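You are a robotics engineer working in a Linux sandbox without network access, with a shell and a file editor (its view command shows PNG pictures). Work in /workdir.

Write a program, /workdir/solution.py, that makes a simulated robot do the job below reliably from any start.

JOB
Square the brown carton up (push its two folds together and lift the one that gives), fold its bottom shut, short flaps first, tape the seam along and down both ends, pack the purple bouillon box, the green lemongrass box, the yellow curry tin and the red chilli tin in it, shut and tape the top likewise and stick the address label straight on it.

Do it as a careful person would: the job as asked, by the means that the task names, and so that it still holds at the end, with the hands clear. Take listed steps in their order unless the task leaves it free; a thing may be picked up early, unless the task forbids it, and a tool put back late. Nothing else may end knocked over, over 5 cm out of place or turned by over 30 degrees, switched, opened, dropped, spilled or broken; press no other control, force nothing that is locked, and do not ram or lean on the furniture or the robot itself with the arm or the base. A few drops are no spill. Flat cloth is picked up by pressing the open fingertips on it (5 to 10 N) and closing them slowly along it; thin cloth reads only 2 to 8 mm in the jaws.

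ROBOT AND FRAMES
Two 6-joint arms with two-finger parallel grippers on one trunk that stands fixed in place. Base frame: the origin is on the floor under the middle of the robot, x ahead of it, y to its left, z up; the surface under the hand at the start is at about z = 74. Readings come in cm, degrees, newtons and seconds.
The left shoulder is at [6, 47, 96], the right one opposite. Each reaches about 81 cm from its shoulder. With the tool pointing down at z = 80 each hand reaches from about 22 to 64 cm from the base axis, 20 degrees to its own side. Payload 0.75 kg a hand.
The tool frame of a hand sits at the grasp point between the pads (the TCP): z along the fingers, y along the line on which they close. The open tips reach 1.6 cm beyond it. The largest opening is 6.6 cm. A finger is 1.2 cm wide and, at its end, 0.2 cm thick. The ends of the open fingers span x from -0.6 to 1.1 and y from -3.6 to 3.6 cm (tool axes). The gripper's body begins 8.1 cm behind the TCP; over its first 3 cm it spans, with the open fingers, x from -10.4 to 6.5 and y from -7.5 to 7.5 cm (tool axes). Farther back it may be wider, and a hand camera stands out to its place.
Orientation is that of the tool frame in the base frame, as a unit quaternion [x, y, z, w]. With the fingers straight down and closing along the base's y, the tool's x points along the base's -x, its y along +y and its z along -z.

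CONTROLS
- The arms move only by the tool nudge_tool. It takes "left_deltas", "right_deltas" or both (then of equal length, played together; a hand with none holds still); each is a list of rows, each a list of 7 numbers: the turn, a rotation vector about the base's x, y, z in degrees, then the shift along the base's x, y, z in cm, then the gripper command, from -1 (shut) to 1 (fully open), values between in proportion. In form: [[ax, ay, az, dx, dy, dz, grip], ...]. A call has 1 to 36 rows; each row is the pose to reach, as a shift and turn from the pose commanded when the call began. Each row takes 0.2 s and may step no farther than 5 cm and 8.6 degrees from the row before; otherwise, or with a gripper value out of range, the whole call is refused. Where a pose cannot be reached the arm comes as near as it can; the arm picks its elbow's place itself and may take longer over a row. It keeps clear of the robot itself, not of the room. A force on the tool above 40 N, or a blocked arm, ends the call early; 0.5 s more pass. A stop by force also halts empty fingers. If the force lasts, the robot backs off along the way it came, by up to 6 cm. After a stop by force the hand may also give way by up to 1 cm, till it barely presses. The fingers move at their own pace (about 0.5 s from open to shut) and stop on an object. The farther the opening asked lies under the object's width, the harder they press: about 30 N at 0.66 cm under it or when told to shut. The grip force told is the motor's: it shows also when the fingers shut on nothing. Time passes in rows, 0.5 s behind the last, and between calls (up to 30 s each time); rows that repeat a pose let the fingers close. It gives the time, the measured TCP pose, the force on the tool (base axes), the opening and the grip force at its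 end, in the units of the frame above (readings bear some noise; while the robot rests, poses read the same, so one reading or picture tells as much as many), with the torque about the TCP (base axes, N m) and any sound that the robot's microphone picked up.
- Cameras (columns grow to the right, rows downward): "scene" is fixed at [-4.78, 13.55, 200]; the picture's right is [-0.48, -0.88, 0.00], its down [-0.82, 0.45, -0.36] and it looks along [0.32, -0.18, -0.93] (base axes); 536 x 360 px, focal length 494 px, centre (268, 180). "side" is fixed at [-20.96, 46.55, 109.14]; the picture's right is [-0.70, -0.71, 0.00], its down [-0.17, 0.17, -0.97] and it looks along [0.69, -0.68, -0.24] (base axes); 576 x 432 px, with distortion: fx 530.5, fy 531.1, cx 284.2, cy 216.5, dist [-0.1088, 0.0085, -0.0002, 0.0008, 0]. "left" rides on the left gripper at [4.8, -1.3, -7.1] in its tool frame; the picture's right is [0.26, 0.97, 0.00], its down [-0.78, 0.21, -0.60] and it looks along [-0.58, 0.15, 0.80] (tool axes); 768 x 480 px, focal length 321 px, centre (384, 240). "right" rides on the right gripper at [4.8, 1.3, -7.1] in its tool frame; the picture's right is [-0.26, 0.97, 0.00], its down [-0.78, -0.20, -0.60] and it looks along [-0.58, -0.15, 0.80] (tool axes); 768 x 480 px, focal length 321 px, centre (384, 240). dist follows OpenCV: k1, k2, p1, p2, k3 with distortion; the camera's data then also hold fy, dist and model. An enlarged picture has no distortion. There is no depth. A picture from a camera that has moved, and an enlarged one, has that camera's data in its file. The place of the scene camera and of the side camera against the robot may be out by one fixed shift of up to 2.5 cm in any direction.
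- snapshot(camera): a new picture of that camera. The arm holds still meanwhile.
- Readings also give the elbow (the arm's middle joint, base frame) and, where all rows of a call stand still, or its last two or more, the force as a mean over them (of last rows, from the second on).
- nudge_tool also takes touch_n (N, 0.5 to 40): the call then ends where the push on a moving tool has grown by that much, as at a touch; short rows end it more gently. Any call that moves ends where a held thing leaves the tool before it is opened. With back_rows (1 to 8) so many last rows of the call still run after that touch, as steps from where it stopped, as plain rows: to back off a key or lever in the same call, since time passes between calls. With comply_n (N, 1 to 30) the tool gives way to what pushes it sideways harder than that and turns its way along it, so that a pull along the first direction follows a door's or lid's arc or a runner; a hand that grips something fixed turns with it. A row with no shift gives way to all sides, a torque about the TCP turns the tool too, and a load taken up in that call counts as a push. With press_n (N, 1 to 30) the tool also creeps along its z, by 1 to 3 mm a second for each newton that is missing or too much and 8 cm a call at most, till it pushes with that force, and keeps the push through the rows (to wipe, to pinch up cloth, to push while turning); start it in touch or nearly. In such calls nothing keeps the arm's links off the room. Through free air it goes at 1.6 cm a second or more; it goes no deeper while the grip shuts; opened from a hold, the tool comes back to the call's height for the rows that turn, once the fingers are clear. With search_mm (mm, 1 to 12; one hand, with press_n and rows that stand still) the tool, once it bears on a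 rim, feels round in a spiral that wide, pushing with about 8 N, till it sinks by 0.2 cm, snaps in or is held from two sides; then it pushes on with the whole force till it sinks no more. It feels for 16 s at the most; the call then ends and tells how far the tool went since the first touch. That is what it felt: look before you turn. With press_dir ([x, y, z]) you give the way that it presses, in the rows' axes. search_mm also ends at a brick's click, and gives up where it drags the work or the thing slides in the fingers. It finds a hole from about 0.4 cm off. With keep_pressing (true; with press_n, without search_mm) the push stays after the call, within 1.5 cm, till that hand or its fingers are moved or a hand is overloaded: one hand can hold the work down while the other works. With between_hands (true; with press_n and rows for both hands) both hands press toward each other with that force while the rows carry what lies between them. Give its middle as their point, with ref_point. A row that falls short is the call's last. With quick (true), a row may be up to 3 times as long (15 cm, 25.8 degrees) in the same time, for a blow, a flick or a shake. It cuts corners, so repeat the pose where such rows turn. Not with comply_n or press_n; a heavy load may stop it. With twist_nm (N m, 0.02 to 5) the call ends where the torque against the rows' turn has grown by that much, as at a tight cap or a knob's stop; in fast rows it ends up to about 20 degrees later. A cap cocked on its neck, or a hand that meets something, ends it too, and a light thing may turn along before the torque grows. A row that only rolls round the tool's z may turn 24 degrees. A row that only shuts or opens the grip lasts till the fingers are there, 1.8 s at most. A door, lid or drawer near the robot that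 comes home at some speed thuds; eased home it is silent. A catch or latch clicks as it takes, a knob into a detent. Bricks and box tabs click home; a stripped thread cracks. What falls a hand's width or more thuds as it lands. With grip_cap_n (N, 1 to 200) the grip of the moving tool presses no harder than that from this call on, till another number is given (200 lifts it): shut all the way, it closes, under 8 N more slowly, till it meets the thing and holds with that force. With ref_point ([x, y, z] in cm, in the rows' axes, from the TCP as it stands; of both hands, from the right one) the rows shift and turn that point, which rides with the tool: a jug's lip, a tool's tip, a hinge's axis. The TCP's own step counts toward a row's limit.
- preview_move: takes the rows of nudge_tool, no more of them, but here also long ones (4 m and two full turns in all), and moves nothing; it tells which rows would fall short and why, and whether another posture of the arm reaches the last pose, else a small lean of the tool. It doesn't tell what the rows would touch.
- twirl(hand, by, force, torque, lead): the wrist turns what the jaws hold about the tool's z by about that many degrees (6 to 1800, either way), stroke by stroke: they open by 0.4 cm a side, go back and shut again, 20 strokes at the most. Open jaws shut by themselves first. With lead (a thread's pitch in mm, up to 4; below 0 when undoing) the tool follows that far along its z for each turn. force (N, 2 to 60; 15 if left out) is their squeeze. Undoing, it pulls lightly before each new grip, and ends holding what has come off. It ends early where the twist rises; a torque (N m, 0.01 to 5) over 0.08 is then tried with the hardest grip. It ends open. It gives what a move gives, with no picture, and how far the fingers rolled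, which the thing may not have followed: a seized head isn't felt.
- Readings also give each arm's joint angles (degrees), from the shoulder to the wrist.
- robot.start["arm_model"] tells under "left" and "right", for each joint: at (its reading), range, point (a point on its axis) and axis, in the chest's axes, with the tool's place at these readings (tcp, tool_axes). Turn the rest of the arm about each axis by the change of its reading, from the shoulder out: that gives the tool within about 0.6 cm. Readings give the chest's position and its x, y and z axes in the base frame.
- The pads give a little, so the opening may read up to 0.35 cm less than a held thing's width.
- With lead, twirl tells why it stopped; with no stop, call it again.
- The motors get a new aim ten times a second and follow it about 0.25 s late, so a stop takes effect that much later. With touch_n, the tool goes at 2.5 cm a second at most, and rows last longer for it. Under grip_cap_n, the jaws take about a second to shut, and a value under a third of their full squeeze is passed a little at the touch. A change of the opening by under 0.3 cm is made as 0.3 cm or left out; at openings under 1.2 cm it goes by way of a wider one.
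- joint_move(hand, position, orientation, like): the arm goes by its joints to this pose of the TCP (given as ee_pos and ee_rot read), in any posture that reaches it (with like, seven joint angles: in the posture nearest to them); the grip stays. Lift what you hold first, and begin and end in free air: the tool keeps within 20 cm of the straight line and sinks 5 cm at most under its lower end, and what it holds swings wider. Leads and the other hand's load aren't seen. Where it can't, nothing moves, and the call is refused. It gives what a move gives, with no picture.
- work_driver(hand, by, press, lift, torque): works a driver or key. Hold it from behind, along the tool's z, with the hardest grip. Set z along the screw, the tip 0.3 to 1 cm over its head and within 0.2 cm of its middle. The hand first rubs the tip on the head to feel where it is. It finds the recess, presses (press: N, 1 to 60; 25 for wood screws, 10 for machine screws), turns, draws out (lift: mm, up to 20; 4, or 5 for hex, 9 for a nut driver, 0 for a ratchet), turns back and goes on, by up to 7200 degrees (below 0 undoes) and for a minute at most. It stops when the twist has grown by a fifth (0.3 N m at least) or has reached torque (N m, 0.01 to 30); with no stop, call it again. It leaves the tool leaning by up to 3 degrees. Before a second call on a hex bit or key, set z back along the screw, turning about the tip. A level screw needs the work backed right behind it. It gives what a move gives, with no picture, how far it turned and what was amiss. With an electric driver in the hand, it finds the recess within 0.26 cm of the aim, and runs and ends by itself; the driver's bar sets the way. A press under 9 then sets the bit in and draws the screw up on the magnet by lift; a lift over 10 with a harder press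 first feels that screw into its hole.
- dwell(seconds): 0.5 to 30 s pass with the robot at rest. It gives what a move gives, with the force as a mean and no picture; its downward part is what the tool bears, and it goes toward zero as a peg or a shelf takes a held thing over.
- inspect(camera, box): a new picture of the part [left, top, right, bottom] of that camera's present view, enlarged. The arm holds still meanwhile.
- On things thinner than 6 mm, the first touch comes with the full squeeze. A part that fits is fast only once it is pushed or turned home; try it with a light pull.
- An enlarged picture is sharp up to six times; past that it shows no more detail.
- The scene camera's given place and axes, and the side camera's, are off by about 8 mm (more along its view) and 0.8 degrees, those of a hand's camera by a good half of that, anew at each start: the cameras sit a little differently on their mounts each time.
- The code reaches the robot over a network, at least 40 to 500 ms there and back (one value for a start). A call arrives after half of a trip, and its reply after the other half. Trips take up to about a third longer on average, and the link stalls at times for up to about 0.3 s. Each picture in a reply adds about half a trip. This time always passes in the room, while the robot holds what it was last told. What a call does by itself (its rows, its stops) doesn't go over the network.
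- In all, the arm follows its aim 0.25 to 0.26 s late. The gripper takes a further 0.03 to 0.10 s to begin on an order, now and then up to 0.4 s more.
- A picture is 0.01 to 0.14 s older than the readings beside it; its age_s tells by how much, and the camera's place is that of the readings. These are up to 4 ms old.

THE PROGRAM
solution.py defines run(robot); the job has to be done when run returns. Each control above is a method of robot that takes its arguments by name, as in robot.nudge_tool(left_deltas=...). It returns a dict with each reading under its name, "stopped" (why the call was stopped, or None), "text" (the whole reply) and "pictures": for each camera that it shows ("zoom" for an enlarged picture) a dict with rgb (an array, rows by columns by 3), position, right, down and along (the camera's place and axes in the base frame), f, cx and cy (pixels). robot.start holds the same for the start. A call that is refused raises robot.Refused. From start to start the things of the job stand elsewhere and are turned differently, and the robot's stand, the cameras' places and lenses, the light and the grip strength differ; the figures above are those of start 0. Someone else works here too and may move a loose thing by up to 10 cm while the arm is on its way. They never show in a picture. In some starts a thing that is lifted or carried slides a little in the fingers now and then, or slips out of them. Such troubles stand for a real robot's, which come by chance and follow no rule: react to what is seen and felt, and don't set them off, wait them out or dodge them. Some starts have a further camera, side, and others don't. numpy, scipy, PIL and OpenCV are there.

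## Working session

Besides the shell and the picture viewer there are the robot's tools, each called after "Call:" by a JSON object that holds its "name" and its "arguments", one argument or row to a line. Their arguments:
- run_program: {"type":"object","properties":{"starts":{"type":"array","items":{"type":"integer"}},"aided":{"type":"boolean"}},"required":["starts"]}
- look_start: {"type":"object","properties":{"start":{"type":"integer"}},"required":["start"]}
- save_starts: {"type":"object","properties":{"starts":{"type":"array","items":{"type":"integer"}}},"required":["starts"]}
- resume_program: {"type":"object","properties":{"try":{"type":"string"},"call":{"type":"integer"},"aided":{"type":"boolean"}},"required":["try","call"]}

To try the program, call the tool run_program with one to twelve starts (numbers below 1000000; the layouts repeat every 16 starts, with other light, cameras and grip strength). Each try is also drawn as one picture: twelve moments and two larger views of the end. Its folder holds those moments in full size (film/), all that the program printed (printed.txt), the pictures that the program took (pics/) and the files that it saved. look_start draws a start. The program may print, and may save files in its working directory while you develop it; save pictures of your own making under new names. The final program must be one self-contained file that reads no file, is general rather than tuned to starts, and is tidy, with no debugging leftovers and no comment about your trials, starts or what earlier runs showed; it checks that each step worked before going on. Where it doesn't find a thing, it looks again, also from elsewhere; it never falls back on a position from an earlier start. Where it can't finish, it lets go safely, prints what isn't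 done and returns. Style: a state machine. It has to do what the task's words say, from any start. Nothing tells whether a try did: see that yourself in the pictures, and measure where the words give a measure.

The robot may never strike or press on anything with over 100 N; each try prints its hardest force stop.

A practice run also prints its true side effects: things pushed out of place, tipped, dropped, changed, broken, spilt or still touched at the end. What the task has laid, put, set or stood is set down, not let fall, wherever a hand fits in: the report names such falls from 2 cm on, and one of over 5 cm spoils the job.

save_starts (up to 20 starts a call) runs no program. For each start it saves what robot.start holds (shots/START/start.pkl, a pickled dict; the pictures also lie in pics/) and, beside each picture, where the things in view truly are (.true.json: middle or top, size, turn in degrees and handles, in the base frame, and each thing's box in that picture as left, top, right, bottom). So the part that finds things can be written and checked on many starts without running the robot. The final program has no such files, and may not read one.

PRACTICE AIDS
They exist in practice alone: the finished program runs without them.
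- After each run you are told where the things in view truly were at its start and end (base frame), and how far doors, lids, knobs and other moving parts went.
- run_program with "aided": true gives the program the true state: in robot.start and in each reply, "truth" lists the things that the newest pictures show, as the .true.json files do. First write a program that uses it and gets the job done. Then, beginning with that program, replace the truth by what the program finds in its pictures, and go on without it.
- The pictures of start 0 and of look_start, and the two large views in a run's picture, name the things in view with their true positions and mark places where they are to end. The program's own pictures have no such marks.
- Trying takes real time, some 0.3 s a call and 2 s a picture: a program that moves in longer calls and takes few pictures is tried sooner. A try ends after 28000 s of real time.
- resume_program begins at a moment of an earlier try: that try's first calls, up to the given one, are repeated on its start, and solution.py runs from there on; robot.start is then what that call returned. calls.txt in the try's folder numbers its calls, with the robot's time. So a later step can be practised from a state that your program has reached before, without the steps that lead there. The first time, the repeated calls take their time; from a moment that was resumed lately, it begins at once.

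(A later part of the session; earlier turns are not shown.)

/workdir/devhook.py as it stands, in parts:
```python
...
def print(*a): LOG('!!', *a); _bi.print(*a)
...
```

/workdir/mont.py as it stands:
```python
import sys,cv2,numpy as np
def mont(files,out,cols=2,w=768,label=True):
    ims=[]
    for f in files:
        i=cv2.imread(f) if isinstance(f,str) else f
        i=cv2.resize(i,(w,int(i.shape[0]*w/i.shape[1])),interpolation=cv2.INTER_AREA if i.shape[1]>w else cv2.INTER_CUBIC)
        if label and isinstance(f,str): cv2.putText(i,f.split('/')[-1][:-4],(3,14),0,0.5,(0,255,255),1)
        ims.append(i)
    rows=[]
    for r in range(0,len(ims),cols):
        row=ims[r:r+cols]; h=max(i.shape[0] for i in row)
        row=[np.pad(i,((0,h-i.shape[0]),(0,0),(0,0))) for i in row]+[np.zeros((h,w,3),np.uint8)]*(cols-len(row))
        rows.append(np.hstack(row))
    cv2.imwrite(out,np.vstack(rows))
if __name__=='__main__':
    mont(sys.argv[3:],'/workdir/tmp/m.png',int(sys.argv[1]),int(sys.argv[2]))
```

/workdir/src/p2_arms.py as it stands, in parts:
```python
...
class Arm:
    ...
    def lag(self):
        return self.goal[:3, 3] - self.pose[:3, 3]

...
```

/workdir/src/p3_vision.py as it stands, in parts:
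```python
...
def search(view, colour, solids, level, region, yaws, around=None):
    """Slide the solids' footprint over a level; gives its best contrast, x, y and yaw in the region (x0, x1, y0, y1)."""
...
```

```bash
cd /workdir && sed -n 309,392p runs/116_start68/log.txt | cut -c1-230; ls runs/116_start68 | grep -E 'f2[2-9]' | tr '\n' ' '; grep -n "GUN_TAPE\|ROLLER\|def gun_pose" -A1 src/p4_things.py | head -40
```

```text
== hang_gun at call 222 t 308 cpu 12
223 310s hang_gun:1694 nudge R7 tip[56.6 -26.4 111.5] lag[-0.1 0.2 0.9] a1 F[-8 -2 -9] w2.17
224 310s see_gun:1718<hang_gun:1695 snaps left
225 310s see_gun:1718<hang_gun:1695 inspe scene
    fit 225_056 tape share 0.26 n 50 x[0.3 -0.1 0.5 0.1 23.2 -0. ] sd 0.18 roll [55.7 -32. 104.7] roller [48.7 -31.5 95. ] | gun [56.0, -29.9, 107.9] -126.0 t67
226 311s hang_gun:1700 nudge R2 tip[56.5 -26.3 111.6] lag[-0.1 0.1 0.8] a1 F[-11 -3 -10] w2.20
227 313s hang_gun:1701 nudge R8 tip[54 -29.3 109.1] lag[-0.1 -0 0.6] a1 F[-0 0 -2] w2.20
228 314s hang_gun:1702 nudge R2 tip[54 -29.3 109 ] lag[-0 -0 0.7] a1 F[-4 -2 -6] w2.17
229 316s hang_gun:1694 nudge R7 tip[56.5 -26.4 111.5] lag[-0 0.2 0.9] a2 F[-1 -0 -2] w2.17
230 316s see_gun:1718<hang_gun:1695 snaps left
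231 316s see_gun:1718<hang_gun:1695 inspe scene
    fit 231_057 tape share 0.50 n 103 x[1. -0.3 0.3 -1.6 -2.4 0.3] sd 0.14 roll [57.9 -29.7 103. ] roller [53.6 -25.8 92.5] | gun [57.2, -28.7, 106.8] -16.0 t91
232 318s roll:1731<hang_gun:1705 nudge R2 tip[56.4 -25.8 112.6] lag[-0.1 0 1 ] a1 F[-11 -3 -10] w2.17
233 318s see_gun:1718<hang_gun:1706 snaps left
234 318s see_gun:1718<hang_gun:1706 inspe scene
    fit 234_058 tape share 0.51 n 106 x[0. -0.1 -0.1 -1. -0.2 -0.4] sd 0.15 roll [57.8 -29.4 104.3] roller [53.4 -25.8 93.7] | gun [56.9, -28.2, 108.1] -55.0 t89
== tape at call 232 t 318 cpu 13
235 320s roll:1731<tape:1765 nudge R5 tip[57.3 -26.4 106.9] lag[0.1 0.2 1 ] a2 F[1 0 -1] w2.17 M[-14 8 3]
236 321s roll:1731<tape:1766 nudge R2 tip[57.3 -25.9 106 ] lag[0.1 0.2 1 ] a2 F[2 0 -1] w2.17 M[-11 9 7]
237 322s roll:1731<tape:1766 nudge R2 tip[55.7 -24.5 105.6] lag[-0.8 1.7 1.3] a3 F[15 2 -1] w2.19 M[-22 -71 6] | heard: rip
238 323s roll:1731<tape:1766 nudge R3 tip[57.4 -25.8 105.9] lag[-0.1 0.2 1 ] a1 F[-11 -2 -8] w2.19 M[17 7 -9]
239 324s roll:1731<tape:1766 nudge R3 tip[57.4 -25.8 108.8] lag[-0.1 0.3 0.9] a1 F[-11 -2 -9] w2.19 M[20 1 -2]
240 325s roll:1731<tape:1766 nudge R2 tip[55.4 -24.5 108.3] lag[-0.8 1.5 1.4] a3 F[15 1 1] w2.19 M[-9 -62 4] | heard: rip
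241 326s roll:1731<tape:1766 nudge R3 tip[57 -26 108.8] lag[0 0.3 0.9] a2 F[-11 -3 -9] w2.19 M[22 4 -10]
242 329s roll:1731<tape:1767 nudge R11 tip[50.8 -20.2 113.1] lag[-0 0 1.2] a2 F[11 6 2] w2.19 M[-9 20 6]
243 329s see_box:1086<tape:1768 inspe scene
244 329s see_box:1086<tape:1768 snaps left
    fit 244_059 card share 0.73 n 236 x[40.6 -14.2 -40.9 85.3 90. 90. 90. 90. -0.7 -0.3 0.8 -4. ] sd 0.12
      truth front[35.6 -19.9 86.6] yaw -41.0 tilt 90 mid[41. -14.3 86.6] b90 f90 l91 r96 sq87
245 329s see_gun:1718<tape:1769 snaps left
246 329s see_gun:1718<tape:1769 inspe scene
    fit 246_060 tape share 0.51 n 97 x[0.1 0.3 0.1 -0.6 -0.1 0.1] sd 0.15 roll [52. -23.9 104.8] roller [47.8 -20.7 94. ] | gun [51.5, -23.0, 108.7] -54.0 t89
247 335s roll:1731<tape:1770 nudge R21 tip[44.4 -14.8 112.2] lag[-0.2 0.5 -0.7] a1 F[6 4 9] w2.17 M[-27 0 2] | heard: rip, rip, rip
248 338s tape:1775 nudge L13 tip[38.1 -3.7 99.7] lag[-0.1 -0.1 -0 ] a0 F[4 -10 1] w6.59
249 340s tape:1777 joint L0 tip[44.6 -0.6 95.6] q[40 33 70 41 53 23]
250 343s tape:1778 nudge L13 tip[41.4 -5.9 89.2] lag[-0 0.9 -3.2] a3 F[-6 7 21] w6.59
251 343s see_box:1086<tape:1779 inspe scene
252 343s see_box:1086<tape:1779 snaps left
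    fit 252_061 card share 0.78 n 228 x[40.9 -14.6 -40.7 87.3 90. 90. 90. 90. -0.7 -0.3 0.1 -1. ] sd 0.05
      truth front[35.7 -19.9 86.6] yaw -41.0 tilt 90 mid[41. -14.4 86.6] b90 f90 l91 r96 sq87
253 350s roll:1731<tape:1780 nudge R27 tip[34.9 -6.5 113.5] lag[0 0 0.8] a1 F[-4 -8 -10] w2.17 M[25 7 2] | heard: rip, rip, rip
254 353s roll:1731<tape:1781 nudge R12 tip[20.1 6.2 106.7] lag[0.3 -0 1.1] a2 F[1 -12 -6] w2.17 M[-4 49 13]
255 353s see_gun:1718<tape:1782 snaps left
256 353s see_gun:1718<tape:1782 inspe scene
    fit 256_062 tape share 0.49 n 42 x[0. 0.1 -0. -3.6 7. -3.4] sd 0.32 roll [24.8 -1.6 104.4] roller [27.6 -6.6 93.8] | gun [22.8, 1.6, 105.9] -43.0 t91
257 354s roll:1731<tape:1783 nudge R3 tip[20.6 5.8 103.5] lag[0 0 1.7] a2 F[-1 14 -5] w2.17 M[-15 39 -20]
258 356s roll:1731<tape:1783 nudge R2 tip[23.4 4.1 104.2] lag[-0 0.1 1.4] a1 F[-2 13 -4] w2.17 M[-9 20 -24]
259 357s roll:1731<tape:1783 nudge R3 tip[20.1 6.3 104.6] lag[0.3 -0 0.9] a1 F[2 -11 -4] w2.17 M[8 35 17]
260 357s see_gun:1718<tape:1783 snaps left
261 357s see_gun:1718<tape:1783 inspe scene
    fit 261_063 tape share 0.33 n 27 x[-0.2 0.1 0.2 -1.3 3.6 -0.8] sd 0.34 roll [25.2 -1.1 102.1] roller [28.9 -5.4 91.5] | gun [23.2, 2.0, 103.7] -35.0 t98
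262 358s roll:1731<tape:1783 nudge R2 tip[20.3 6.1 103.8] lag[-0 -0 1.6] a2 F[-2 14 -6] w2.17 M[-14 36 -19]
263 359s roll:1731<tape:1783 nudge R2 tip[23.9 3.9 103.9] lag[-0.2 0.1 1.5] a2 F[-1 12 -6] w2.17 M[-8 31 -22]
264 360s roll:1731<tape:1783 nudge R4 tip[20.2 6.1 104.4] lag[0 0 1] a1 F[2 -11 -5] w2.17 M[10 36 16]
265 360s see_gun:1718<tape:1783 snaps left
266 360s see_gun:1718<tape:1783 inspe scene
    fit 266_064 tape share 0.37 n 31 x[0.1 0.1 0. -2.8 4.3 -2. ] sd 0.33 roll [25.3 -1.4 101.7] roller [28.7 -5.9 91.1] | gun [23.5, 1.9, 103.4] -31.0 t101
267 362s roll:1731<tape:1783 nudge R3 tip[20.2 6.2 103.7] lag[-0 0 1.6] a2 F[-2 13 -6] w2.17 M[-11 36 -21]
268 363s roll:1731<tape:1783 nudge R2 tip[23.9 3.9 103.9] lag[0.1 0 1.6] a2 F[-2 13 -8] w2.17 M[-16 46 -24]
269 364s roll:1731<tape:1783 nudge R4 tip[20.1 6.2 104.4] lag[0.1 -0 1 ] a1 F[1 -11 -5] w2.17 M[5 34 22]
270 364s see_gun:1718<tape:1783 snaps left
271 364s see_gun:1718<tape:1783 inspe scene
    fit 271_065 tape share 0.34 n 27 x[0.3 -0. 0.3 -2.3 4.1 -1.5] sd 0.33 roll [25.5 -1.5 101.4] roller [29. -6. 90.8] | gun [23.6, 2.2, 103.4] -28.0 t105
272 366s roll:1731<tape:1783 nudge R2 tip[20 6.3 104.1] lag[-0.1 0.1 1.4] a2 F[-2 10 -5] w2.17 M[-10 38 -20]
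273 367s roll:1731<tape:1783 nudge R2 tip[20.6 5.4 103.8] lag[3.4 -1.2 1.5] a5 F[-10 14 -8] w2.20 M[-29 87 1]
274 368s roll:1731<tape:1783 nudge R4 tip[19.8 6.5 104.3] lag[0 0 0.9] a1 F[2 -10 -3] w2.20 M[3 34 20]
275 368s see_gun:1718<tape:1783 snaps left
276 368s see_gun:1718<tape:1783 inspe scene
    fit 276_066 tape share 0.28 n 23 x[-0.4 0.2 -0.1 -2.3 4.1 -1. ] sd 0.34 roll [25. -0.9 101.2] roller [28.5 -5.2 90.6] | gun [23.3, 2.6, 103.0] -25.0 t109
277 370s roll:1731<tape:1783 nudge R2 tip[20.1 6 103.4] lag[-0.1 0.1 1.6] a2 F[-2 12 -7] w2.20 M[-8 28 -23]
278 371s roll:1731<tape:1783 nudge R3 tip[21 5 103.7] lag[3.4 -1.2 1.6] a5 F[-9 15 -9] w2.32 M[-28 104 8]
279 372s roll:1731<tape:1783 nudge R4 tip[19.9 6.3 104.3] lag[0 -0.1 1 ] a1 F[2 -9 -4] w2.32 M[-3 31 23]
280 372s see_gun:1718<tape:1783 snaps left
281 372s see_gun:1718<tape:1783 inspe scene
    fit 281_067 tape share 0.23 n 16 x[0.2 0. 0.1 -2.1 6.8 -1.2] sd 0.34 roll [25. -1.5 100.9] roller [28.1 -6.1 90.2] | gun [23.2, 2.4, 102.6] -25.0 t113
282 374s roll:1731<tape:1783 nudge R2 tip[19.9 6.3 104.2] lag[0 -0.1 0.9] a1 F[0 2 -2] w2.32 M[1 30 10]
283 375s roll:1731<tape:1783 nudge R3 tip[22.2 4 103.8] lag[2.7 -1.1 0.9] a5 F[-6 14 -7] w2.41 M[0 101 3]
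284 376s roll:1731<tape:1783 nudge R4 tip[19.8 5.6 103.6] lag[0.2 -0.1 0.9] a1 F[2 -10 -3] w2.41 M[-0 35 21]
    tape:1783 stick:1759
285 376s inspe scene
286 376s snaps left
287 376s snaps right
      truth front[ 36.7 -19.9  86.6] yaw -40.0 tilt 90 mid[ 41.9 -14.2  86.6] b90 f90 l91 r96 sq87
!! tape: the tape does not stick to the wall
f225_056_0.jpg f225_056_1.jpg f231_057_0.jpg f231_057_1.jpg f234_058_0.jpg f234_058_1.jpg f244_059_0.jpg f244_059_1.jpg f246_060_0.jpg f246_060_1.jpg f252_061_0.jpg f252_061_1.jpg f256_062_0.jpg f256_062_1.jpg f261_063_0.jpg f261_063_1.jpg f266_064_0.jpg f266_064_1.jpg f271_065_0.jpg f271_065_1.jpg f276_066_0.jpg f276_066_1.jpg f281_067_0.jpg f281_067_1.jpg f285_trouble_scene.jpg f286_trouble_left.jpg f287_trouble_right.jpg 9:ROLLER, HANDLE = V(14.15, -5.05, 0), V(-4.8, -1.8, 0)
10-GUN_LEVEL = 2.9
--
35:GUN_TAPE = alike(drum(3.7, 0.9, 5.42, (-2.4, 2.4)), drum(*ROLLER[:2], 1.25, (-2.4, 2.4)))
36-
--
223:def gun_pose(x, z, lean):
224-    """The hanging gun in the frame of the carton's top: its roller at x and z, its handle leaning to the left."""
--
227:    return pose(R, V(x, 0, z) - R @ ROLLER)
```

```bash
cd /workdir && python3 mont.py 3 640 runs/116_start68/f256_062_0.jpg runs/116_start68/f256_062_1.jpg runs/116_start68/f261_063_1.jpg runs/116_start68/f276_066_1.jpg runs/116_start68/f285_trouble_scene.jpg runs/116_start68/f287_trouble_right.jpg; sed -n 1,40p src/p4_things.py; sed -n 215,227p src/p4_things.py
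```

```text
# -------------------------------------------------------------------- things

BOARD, FLAP = 0.35, 7.55
FRONT, RIGHT, BACK, LEFT = range(4)
HALVES = 11, 7.5, 11, 7.5
CUBE = grid((0, 1), (0, 1), (0, 1))
ROLLER, HANDLE = V(14.15, -5.05, 0), V(-4.8, -1.8, 0)
GUN_LEVEL = 2.9


def carton_solids(square, upper, lower):
    """Walls and flaps in the front wall's frame: x along it, y from the upper flaps to the lower ones, z inward.
    square is the angle between the walls; a flap's angle is 0 when open and 90 when shut."""
    across, corner, out = V(cosd(square), 0, sind(square)), V(-11, 0, BOARD / 2), []
    for k, (d, length) in enumerate(((X, 22), (across, 15), (-X, 22), (-across, 15))):
        outward, half = V(d[2], 0, -d[0]), (5.1, 4.72)[k % 2]
        out.append(corner - Y * half + CUBE @ np.array([d * length, Y * 2 * half, outward * BOARD]))
        for end, a in ((-Y, upper[k]), (Y, lower[k])):
            along, face = end * cosd(a) - outward * sind(a), outward * cosd(a) + end * sind(a)
            hinge = corner + end * half + (outward - face) * BOARD / 2 + d * BOARD
            out.append(hinge + CUBE @ np.array([d * (length - 2 * BOARD), along * FLAP, face * BOARD]))
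        corner = corner + d * length
    return np.array(out)


def alike(*solids):
    """The solids with equally many corners."""
    return np.array([np.resize(S, (max(map(len, solids)), 3)) for S in solids])


FLAT_CARTON = carton_solids(2, [0] * 4, [0] * 4) + Z * BOARD / 2
GUN_RED = alike(drum(3.7, 0.9, 3.7, (2.4, 2.6)), grid((-15.3, -2.4), (-2.85, -0.75), (-1.5, 1.5)))
GUN_TAPE = alike(drum(3.7, 0.9, 5.42, (-2.4, 2.4)), drum(*ROLLER[:2], 1.25, (-2.4, 2.4)))


class Thing:
    """Something rigid that lies on the table. place is its x, y and yaw, once it has been seen.
    extents are the blocks that it takes up; region and yaws tell where it is sought."""
    for a in np.r_[np.arange(first, 90, 7.5), np.linspace(90, 161, 10)]:
        p = on_flap(a, np.interp(a, (90, 161), (5.6, 4.7)), 0.1, -1.5 * camera) + give(a, 1.0)
        t = np.interp(a, (0, 80, 161), (out, 22, 17))
        width = OPEN if a < 100 else min(OPEN, (p[1] + 0.3) / cosd(t))
        rows.append((a, fingertip(p, camera, t, np.interp(a, (50, 100), (0, 12)), width), width))
    return rows


def gun_pose(x, z, lean):
    """The hanging gun in the frame of the carton's top: its roller at x and z, its handle leaning to the left."""
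    along = tilt(X, lean)
    R = np.column_stack([along, np.cross(-Y, along), -Y])
    return pose(R, V(x, 0, z) - R @ ROLLER)
```

View /workdir/tmp/m.png

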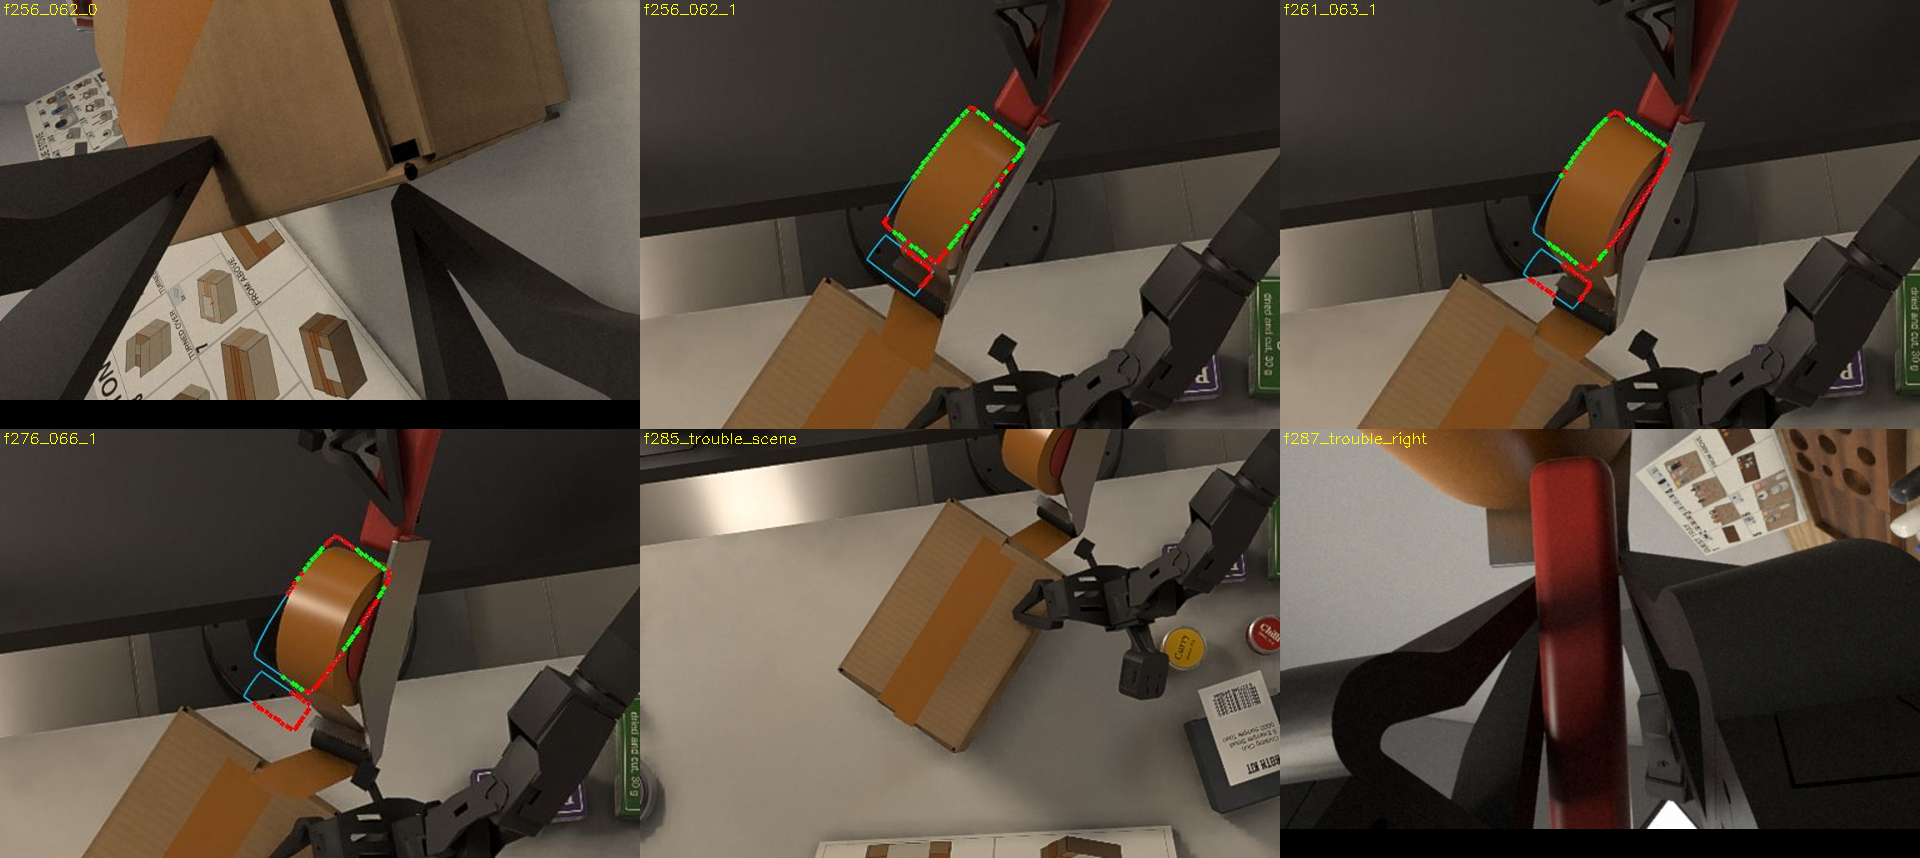

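```bash
cd /workdir && for s in 64 65 66 67 69 70 71 76 77 78 79; do echo "--- $s"; awk '/^== tape/{n++; on=(n<=2)} /^== (return_gun|hold_shut)/{on=0} on' runs/116_start$s/log.txt | grep -A1 'see_gun.*inspe' | grep -v '^--' | paste - - | sed 's/see_gun:1718<//; s/inspe scene//; s/fit [0-9_]* tape//; s/ roll \[.*| gun \[[^]]*\]//; s/share //; s/sd [0-9.]*//' | tr -s ' \t' ' ' | cut -c1-110 | head -12; done
```

```text
--- 64
294 443s tape:1766 0.47 n 101 x[-0. -0.1 0.2 0.5 0.9 -0. ] 140.0 t90
305 455s tape:1769 0.43 n 88 x[0.1 0.1 0.1 0.9 -0.9 1.4] -35.0 t91
315 481s tape:1782 0.71 n 65 x[0.3 0.1 -0.1 -0.5 -0.1 2.1] -46.0 t86
757 1155s tape:1766 0.53 n 112 x[0. -0.1 0.1 -0.5 -0.3 -1.4] 140.0 t90
768 1167s tape:1769 0.53 n 97 x[0. 0.2 0.1 0.2 0.2 0.3] -50.0 t90
778 1194s tape:1782 0.89 n 80 x[0.3 0.3 -0.1 -0.3 -1.3 3. ] -48.0 t89
--- 65
270 439s tape:1769 0.42 n 89 x[-0. 0.2 -0. 0.9 -0.4 -0.2] -58.0 t88
280 467s tape:1782 0.64 n 70 x[-0.1 0.2 -0.2 2.1 0.2 1.1] -44.0 t90
651 1070s tape:1766 0.44 n 92 x[0.1 -0. 0.1 0.1 -0.6 -1.5] 152.0 t89
662 1083s tape:1769 0.41 n 87 x[0.1 0.2 -0.1 0.4 0.4 0.8] -55.0 t89
672 1111s tape:1782 0.67 n 72 x[0. 0.2 -0.2 2.1 0.5 1.8] -45.0 t89
--- 66
253 390s tape:1769 0.50 n 91 x[-0.1 0.1 0.2 -0.4 0.8 0.2] -50.0 t89
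263 417s tape:1782 0.59 n 59 x[-0.1 0.2 0.3 -1.2 1.3 -0. ] -44.0 t88
652 1012s tape:1769 0.48 n 90 x[-0.3 0.2 0.3 -1.4 1. -0.5] -47.0 t89
662 1039s tape:1782 0.59 n 50 x[-0.1 0.1 0.1 -0.6 1.6 0.1] -49.0 t88
--- 67
266 347s tape:1769 0.51 n 97 x[0.1 0.1 0. 1.5 0.1 0.3] -52.0 t89
276 371s tape:1782 0.38 n 35 x[0.2 -0. -0.1 0.4 7.2 0.4] -46.0 t90
281 374s tape:1783 0.45 n 37 x[0.1 0.1 -0.2 1. -2.3 1.8] -38.0 t93
691 904s tape:1766 0.45 n 92 x[-0.1 -0.2 0.1 0.9 0.6 -1. ] 155.0 t89
702 913s tape:1769 0.49 n 93 x[0.1 0.3 -0.1 -0. -0.3 0. ] -49.0 t89
712 937s tape:1782 0.22 n 18 x[-0.1 0. 0. -0.1 -5.2 -0. ] -48.0 t89
717 940s tape:1783 0.42 n 38 x[0.4 0.1 -0.2 0.9 5.3 1.1] -48.0 t89
722 944s tape:1783 0.38 n 33 x[-0.1 0. -0. 0.6 0.8 0.8] -43.0 t90
727 947s tape:1783 0.38 n 33 x[-0.1 0.1 -0.1 0.3 0.6 0.4] -43.0 t89
735 954s tape:1783 0.40 n 35 x[-0. 0.1 -0.1 0.4 0.4 0.7] -44.0 t89
740 958s tape:1783 0.45 n 39 x[0. 0. -0. 0.8 -0.2 0.6] -44.0 t89
--- 69
273 377s tape:1769 0.55 n 118 x[0. -0.2 0.1 1.1 0. 0.2] -55.0 t89
283 402s tape:1782 0.79 n 52 x[-0.2 0.3 -0.3 -0.6 1.3 0.6] -44.0 t90
707 1002s tape:1769 0.60 n 121 x[-0. -0. 0. 1. -0.2 -0.8] -50.0 t90
717 1026s tape:1782 0.83 n 68 x[0. 0.1 0. 0.3 2.7 1.3] -50.0 t89
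--- 70
230 368s tape:1769 0.50 n 101 x[-0. 0.1 0.1 0.8 0.1 -0.4] -43.0 t90
240 395s tape:1782 0.79 n 66 x[0.1 0.4 -0.7 0.4 -1. 2.2] -43.0 t88
638 1013s tape:1769 0.42 n 84 x[-0.1 -0.1 0. 0. -0.9 0.3] -52.0 t90
648 1040s tape:1782 0.77 n 67 x[0.3 0.2 -0.3 3.7 -0.1 5.4] -48.0 t92
--- 71
367 506s tape:1769 0.48 n 69 x[0.2 -0.2 0.1 0.2 -0.1 -0.6] -60.0 t88
377 532s tape:1782 0.72 n 82 x[-0.2 0.2 -0.5 1.7 0.9 1.4] -43.0 t90
--- 76
274 400s tape:1769 0.49 n 100 x[0.1 -0.1 0.2 1.3 -0.5 0.6] -59.0 t89
284 425s tape:1782 0.73 n 63 x[0.6 0.2 -0.4 3.1 -1.4 6.1] -45.0 t92
649 970s tape:1769 0.51 n 101 x[0.1 0.3 0.1 0.9 -0.7 -0.6] -49.0 t90
659 996s tape:1782 0.65 n 55 x[0.6 0.2 -0.4 3.7 -4.1 5.7] -49.0 t89
664 1001s tape:1783 0.30 n 26 x[0. 0. 0. 0.6 0.7 1. ] -54.0 t82
669 1005s tape:1783 0.33 n 28 x[-0.1 0. -0. 0.5 0. 0.9] -53.0 t81
674 1010s tape:1783 0.37 n 31 x[-0.1 -0. 0.1 0.3 -0.2 0.4] -53.0 t80
679 1014s tape:1783 0.36 n 31 x[-0.1 0. 0. -0.1 0.2 0.5] -53.0 t79
684 1019s tape:1783 0.38 n 32 x[-0.1 -0. 0.1 0.2 0.5 0.4] -53.0 t79
--- 77
291 417s tape:1769 0.43 n 73 x[0. 0.2 -0. -0.5 -0.5 0.4] -45.0 t90
301 441s tape:1782 0.71 n 81 x[0.3 0.3 -0.5 0.3 1.8 1.3] -43.0 t88
--- 78
241 324s tape:1766 0.35 n 76 x[0.4 -0.2 0.3 1. 0.7 -0.1] 153.0 t88
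252 334s tape:1769 0.39 n 85 x[-0.2 -0. 0.2 -0.9 -0.5 0.2] -61.0 t89
262 358s tape:1782 0.88 n 84 x[0.3 0.2 -0.1 -3.4 4.9 0.5] -45.0 t90
267 362s tape:1783 0.85 n 82 x[0.2 0.2 0.1 -3.8 2.1 0.7] -39.0 t94
272 366s tape:1783 0.79 n 73 x[0.2 -0. -0. -2.9 1.1 0.7] -37.0 t97
277 369s tape:1783 0.72 n 67 x[0.2 -0.1 -0.1 -3. 1.2 0.8] -37.0 t98
282 373s tape:1783 0.72 n 69 x[-0. -0. -0. -2.3 4.2 0.8] -39.0 t100
287 377s tape:1783 0.66 n 61 x[-0. 0. 0. -1.9 5.5 1.2] -38.0 t102
333 453s tape:1766 0.44 n 98 x[0.2 -0.2 0.7 -0.3 1. -1.9] 157.0 t87
344 464s tape:1769 0.35 n 77 x[0.1 0.1 0.1 -0.1 0.1 1.2] -81.0 t88
354 488s tape:1782 0.92 n 89 x[0.3 0.2 -0. -3.6 4.7 2. ] -43.0 t90
359 492s tape:1783 0.77 n 72 x[0.1 0. 0. -3.7 1.4 1.4] -37.0 t94
--- 79
237 394s tape:1769 0.47 n 93 x[0.1 0. 0.1 0.8 -0.2 -0.1] -58.0 t88
247 421s tape:1782 0.33 n 38 x[0.3 -0. 0.1 -0. 1.1 0.3] -43.0 t90
601 1005s tape:1766 0.37 n 83 x[0.1 0. 0.2 0.8 0.4 -0.3] 152.0 t89
612 1018s tape:1769 0.46 n 93 x[0.1 0.1 -0.1 -0.2 -0.4 -0.1] -47.0 t89
622 1046s tape:1782 0.29 n 32 x[0.2 -0. 0. -0.1 3.3 0. ] -45.0 t88
```

```bash
cd /workdir && for s in 64 65 66 67 69 70 71 76 77 78 79; do echo "--- $s"; awk '/^== tape/{n++; on=(n<=2)} /^== (return_gun|hold_shut)/{on=0} on' runs/116_start$s/log.txt | grep 'tape:178[1356].*nudge\|tape:1782.*inspe' | python3 -c "
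import sys,re
out=[];k=0
for l in sys.stdin:
    m=re.search(r'tape:(\d+) nudge R\d+ tip\[([^\]]*)\] lag\[([^\]]*)\] a(\d+).*?w([\d.]+)',l)
    if not m: continue
    ln=m.group(1); z=m.group(2).split()[2]; lag=[float(x) for x in m.group(3).split()]
    u=lag[0]*.73-lag[1]*.68
    h=re.search(r'heard: (\w+)',l)
    if ln=='1781': print(' '.join(out)); out=['top z'+z+' lz%.1f ||'%lag[2]]; k=0; continue
    if ln=='1783':
        k+=1
        if k%3==1: out.append('[so z%s lz%.1f'%(z,lag[2]))
        if k%3==2: out.append('z%s u%.1f lz%.1f %s]'%(z,u,lag[2],h.group(1) if h else '-'))
    else: out.append('cut u%.1f %s'%(u,h.group(1) if h else '-'))
print(' '.join(out))
" | grep . | cut -c1-420; done
```

```text
--- 64
top z105.4 lz0.9 || [so z103.3 lz0.9 z103 u1.2 lz1.2 rip] [so z102 lz0.4 z100.9 u1.2 lz0.9 rip] [so z100.2 lz0.5 z99.8 u0.9 lz1.2 -] cut u0.9 - cut u1.1 - cut u1.1 snap
top z97.6 lz1.1 || [so z95.9 lz1.0 z96.1 u1.6 lz0.7 rip] [so z94.3 lz0.7 z93.6 u1.4 lz1.0 rip] [so z92.9 lz0.7 z92.6 u1.1 lz1.1 rip] cut u1.1 - cut u1.2 snap
--- 65
top z106.3 lz1.2 || [so z103 lz1.7 z103.3 u1.4 lz1.4 rip] [so z101.7 lz1.2 z100.9 u1.2 lz1.8 rip] [so z100.4 lz1.2 z99.9 u0.7 lz1.7 rip] cut u0.9 - cut u1.0 snap
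top z98.4 lz1.2 || [so z96.2 lz1.1 z96.2 u1.2 lz0.8 rip] [so z94.1 lz1.0 z93.9 u1.1 lz1.3 rip] [so z93.2 lz0.9 z93.3 u0.4 lz0.9 rip] cut u0.7 - cut u0.7 - cut u0.9 snap
--- 66
top z105.8 lz1.1 || [so z102.9 lz1.5 z103 u1.6 lz1.6 rip] [so z101.7 lz1.1 z100.7 u1.3 lz1.8 rip] [so z100.3 lz1.1 z99.8 u1.1 lz1.6 rip] cut u1.2 - cut u1.3 snap
top z98 lz1.3 || [so z95.6 lz1.5 z96.4 u1.8 lz0.8 rip] [so z94.3 lz1.1 z93.6 u1.7 lz1.4 rip] [so z93.1 lz0.9 z92.4 u1.4 lz1.4 rip] cut u1.5 - cut u1.6 snap
--- 67
top z105.6 lz1.2 || [so z103.5 lz1.2 z103.8 u1.2 lz0.7 -] [so z103.5 lz0.9 z103.4 u1.5 lz0.7 rip] [so z101.4 lz1.1 z101.2 u0.9 lz1.2 rip] [so z100.2 lz1.2 z100.5 u0.9 lz1.1 rip] cut u0.6 - cut u0.6 - cut u0.6 - cut u0.9 snap
top z98.2 lz1.2 || [so z95.7 lz1.3 z95.6 u1.3 lz1.4 -] [so z95.6 lz1.4 z95.8 u1.4 lz1.2 -] [so z95.5 lz1.3 z95.8 u1.6 lz1.0 -] [so z95.1 lz1.4 z95.5 u1.7 lz1.1 rip] [so z94.2 lz1.1 z94.1 u1.7 lz1.2 -] [so z93.9 lz1.1 z93.9 u1.9 lz1.1 -] [so z94 lz1.0 z93.7 u2.6 lz1.4 rip] [so z93.2 lz1.0 z92.7 u2.6 lz1.4 -] cut u0.2 - cut u0.3 - cut u0.4 - cut u0.4 - cut u0.7 -
--- 69
top z105.9 lz1.1 || [so z103.6 lz1.1 z103.8 u1.3 lz0.8 rip] [so z101.9 lz0.8 z101.6 u0.9 lz0.9 rip] [so z100.7 lz0.8 z100.5 u0.9 lz1.0 rip] cut u1.2 - cut u1.1 snap
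top z97.7 lz0.9 || [so z95.6 lz1.1 z95.9 u1.2 lz0.9 rip] [so z94.4 lz0.6 z93.6 u1.1 lz1.0 rip] [so z93.1 lz0.4 z92.5 u0.9 lz0.9 rip] cut u1.0 - cut u1.1 snap
--- 70
top z105.6 lz1.1 || [so z103.6 lz0.7 z102.8 u1.9 lz0.9 rip] [so z101 lz0.9 z100.9 u1.7 lz1.3 rip] [so z100.3 lz0.8 z99.7 u1.3 lz1.3 rip] cut u1.4 - cut u1.2 snap
top z98.7 lz1.3 || [so z96.2 lz1.5 z96.7 u1.7 lz1.0 rip] [so z94.9 lz1.0 z93.9 u1.7 lz1.4 rip] [so z93.2 lz1.1 z92.9 u1.4 lz1.6 rip] cut u1.7 - cut u1.7 snap
--- 71
top z106.7 lz0.9 || [so z103.1 lz1.4 z103.5 u1.3 lz1.1 rip] [so z102 lz0.8 z101 u0.8 lz1.3 rip] [so z100.3 lz1.0 z100.1 u0.6 lz1.5 -] cut u0.7 - cut u0.7 - cut u0.9 - cut u1.1 snap
--- 76
top z106.7 lz0.8 || [so z103.9 lz0.9 z103.8 u2.3 lz1.0 rip] [so z102.2 lz0.7 z101.3 u1.9 lz1.4 rip] [so z100.9 lz0.7 z100.1 u1.7 lz1.6 -] cut u1.7 rip cut u1.8 snap
top z98.4 lz1.2 || [so z96.1 lz1.3 z96.2 u1.2 lz1.2 -] [so z95.8 lz1.4 z96.1 u1.6 lz1.1 -] [so z95.9 lz1.0 z95.7 u2.0 lz1.0 -] [so z95.4 lz1.1 z95.4 u2.2 lz1.2 -] [so z95.4 lz0.9 z95 u2.7 lz1.3 -] [so z94.7 lz1.3 z94.9 u2.9 lz1.5 rip] [so z94.5 lz1.0 z93.7 u2.7 lz1.6 rip] [so z93.3 lz0.9 z92.7 u2.4 lz1.6 -] cut u0.4 - cut u0.4 - cut u0.6 - cut u0.7 - cut u0.9 snap
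--- 77
top z105.8 lz0.7 || [so z103.2 lz1.0 z103.7 u1.5 lz0.6 rip] [so z102.2 lz0.3 z101 u1.2 lz0.8 rip] [so z100.5 lz0.3 z100 u1.0 lz1.0 -] cut u0.9 - cut u1.1 snap
--- 78
top z106 lz1.1 || [so z103.3 lz1.6 z104 u0.2 lz1.1 -] [so z104.2 lz1.1 z103.4 u0.1 lz1.7 -] [so z104 lz1.0 z103.5 u0.1 lz1.5 snap] [so z103.8 lz1.0 z103.5 u0.4 lz1.4 -] [so z103.2 lz1.5 z103.6 u1.2 lz1.5 -] [so z103.3 lz1.5 z103.7 u0.8 lz1.4 -]
top z106.8 lz1.1 || [so z103.6 lz1.8 z104.3 u0.0 lz1.7 -] [so z104.6 lz1.2 z103.9 u-0.1 lz1.7 snap] [so z104.4 lz1.2 z103.9 u-0.1 lz1.7 -] [so z104.2 lz1.3 z103.9 u0.4 lz1.8 -] [so z103.6 lz1.9 z104.5 u1.6 lz1.7 -] [so z104.5 lz1.6 z104.3 u1.6 lz1.6 -]
--- 79
top z106.3 lz1.1 || [so z102.8 lz1.7 z103.5 u1.4 lz1.3 rip] [so z102 lz1.0 z100.7 u1.0 lz1.8 rip] [so z100.4 lz1.1 z99.7 u0.6 lz1.8 -] cut u0.7 - cut u0.7 - cut u0.9 snap
top z98.5 lz1.0 || [so z96 lz1.2 z96.4 u1.2 lz0.9 rip] [so z94.6 lz0.9 z94.1 u0.9 lz1.1 rip] [so z93.4 lz0.8 z93.1 u0.6 lz0.9 snap] cut u0.4 - cut u0.6 - cut u0.6 - cut u0.8 snap
```

```bash
cd /workdir; ls tmp/*.py | tail -40 | tr '\n' ' '
```

```text
tmp/an1.py tmp/br.py tmp/bx.py tmp/d.py tmp/e1.py tmp/gunreach.py tmp/k1.py tmp/k2.py tmp/mc.py tmp/pk.py tmp/r1.py tmp/rt.py tmp/sf.py tmp/sf2.py tmp/sf3.py tmp/sf4.py tmp/steps_pin.py tmp/t.py tmp/t1.py tmp/t10.py tmp/t11.py tmp/t12.py tmp/t13.py tmp/t14.py tmp/t2.py tmp/t3.py tmp/t4.py tmp/t5.py tmp/t6.py tmp/t7.py tmp/t8.py tmp/t9.py tmp/tp.py tmp/x1.py tmp/x2.py tmp/x3.py tmp/x4.py tmp/x5.py tmp/x6.py tmp/x7.py 
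```

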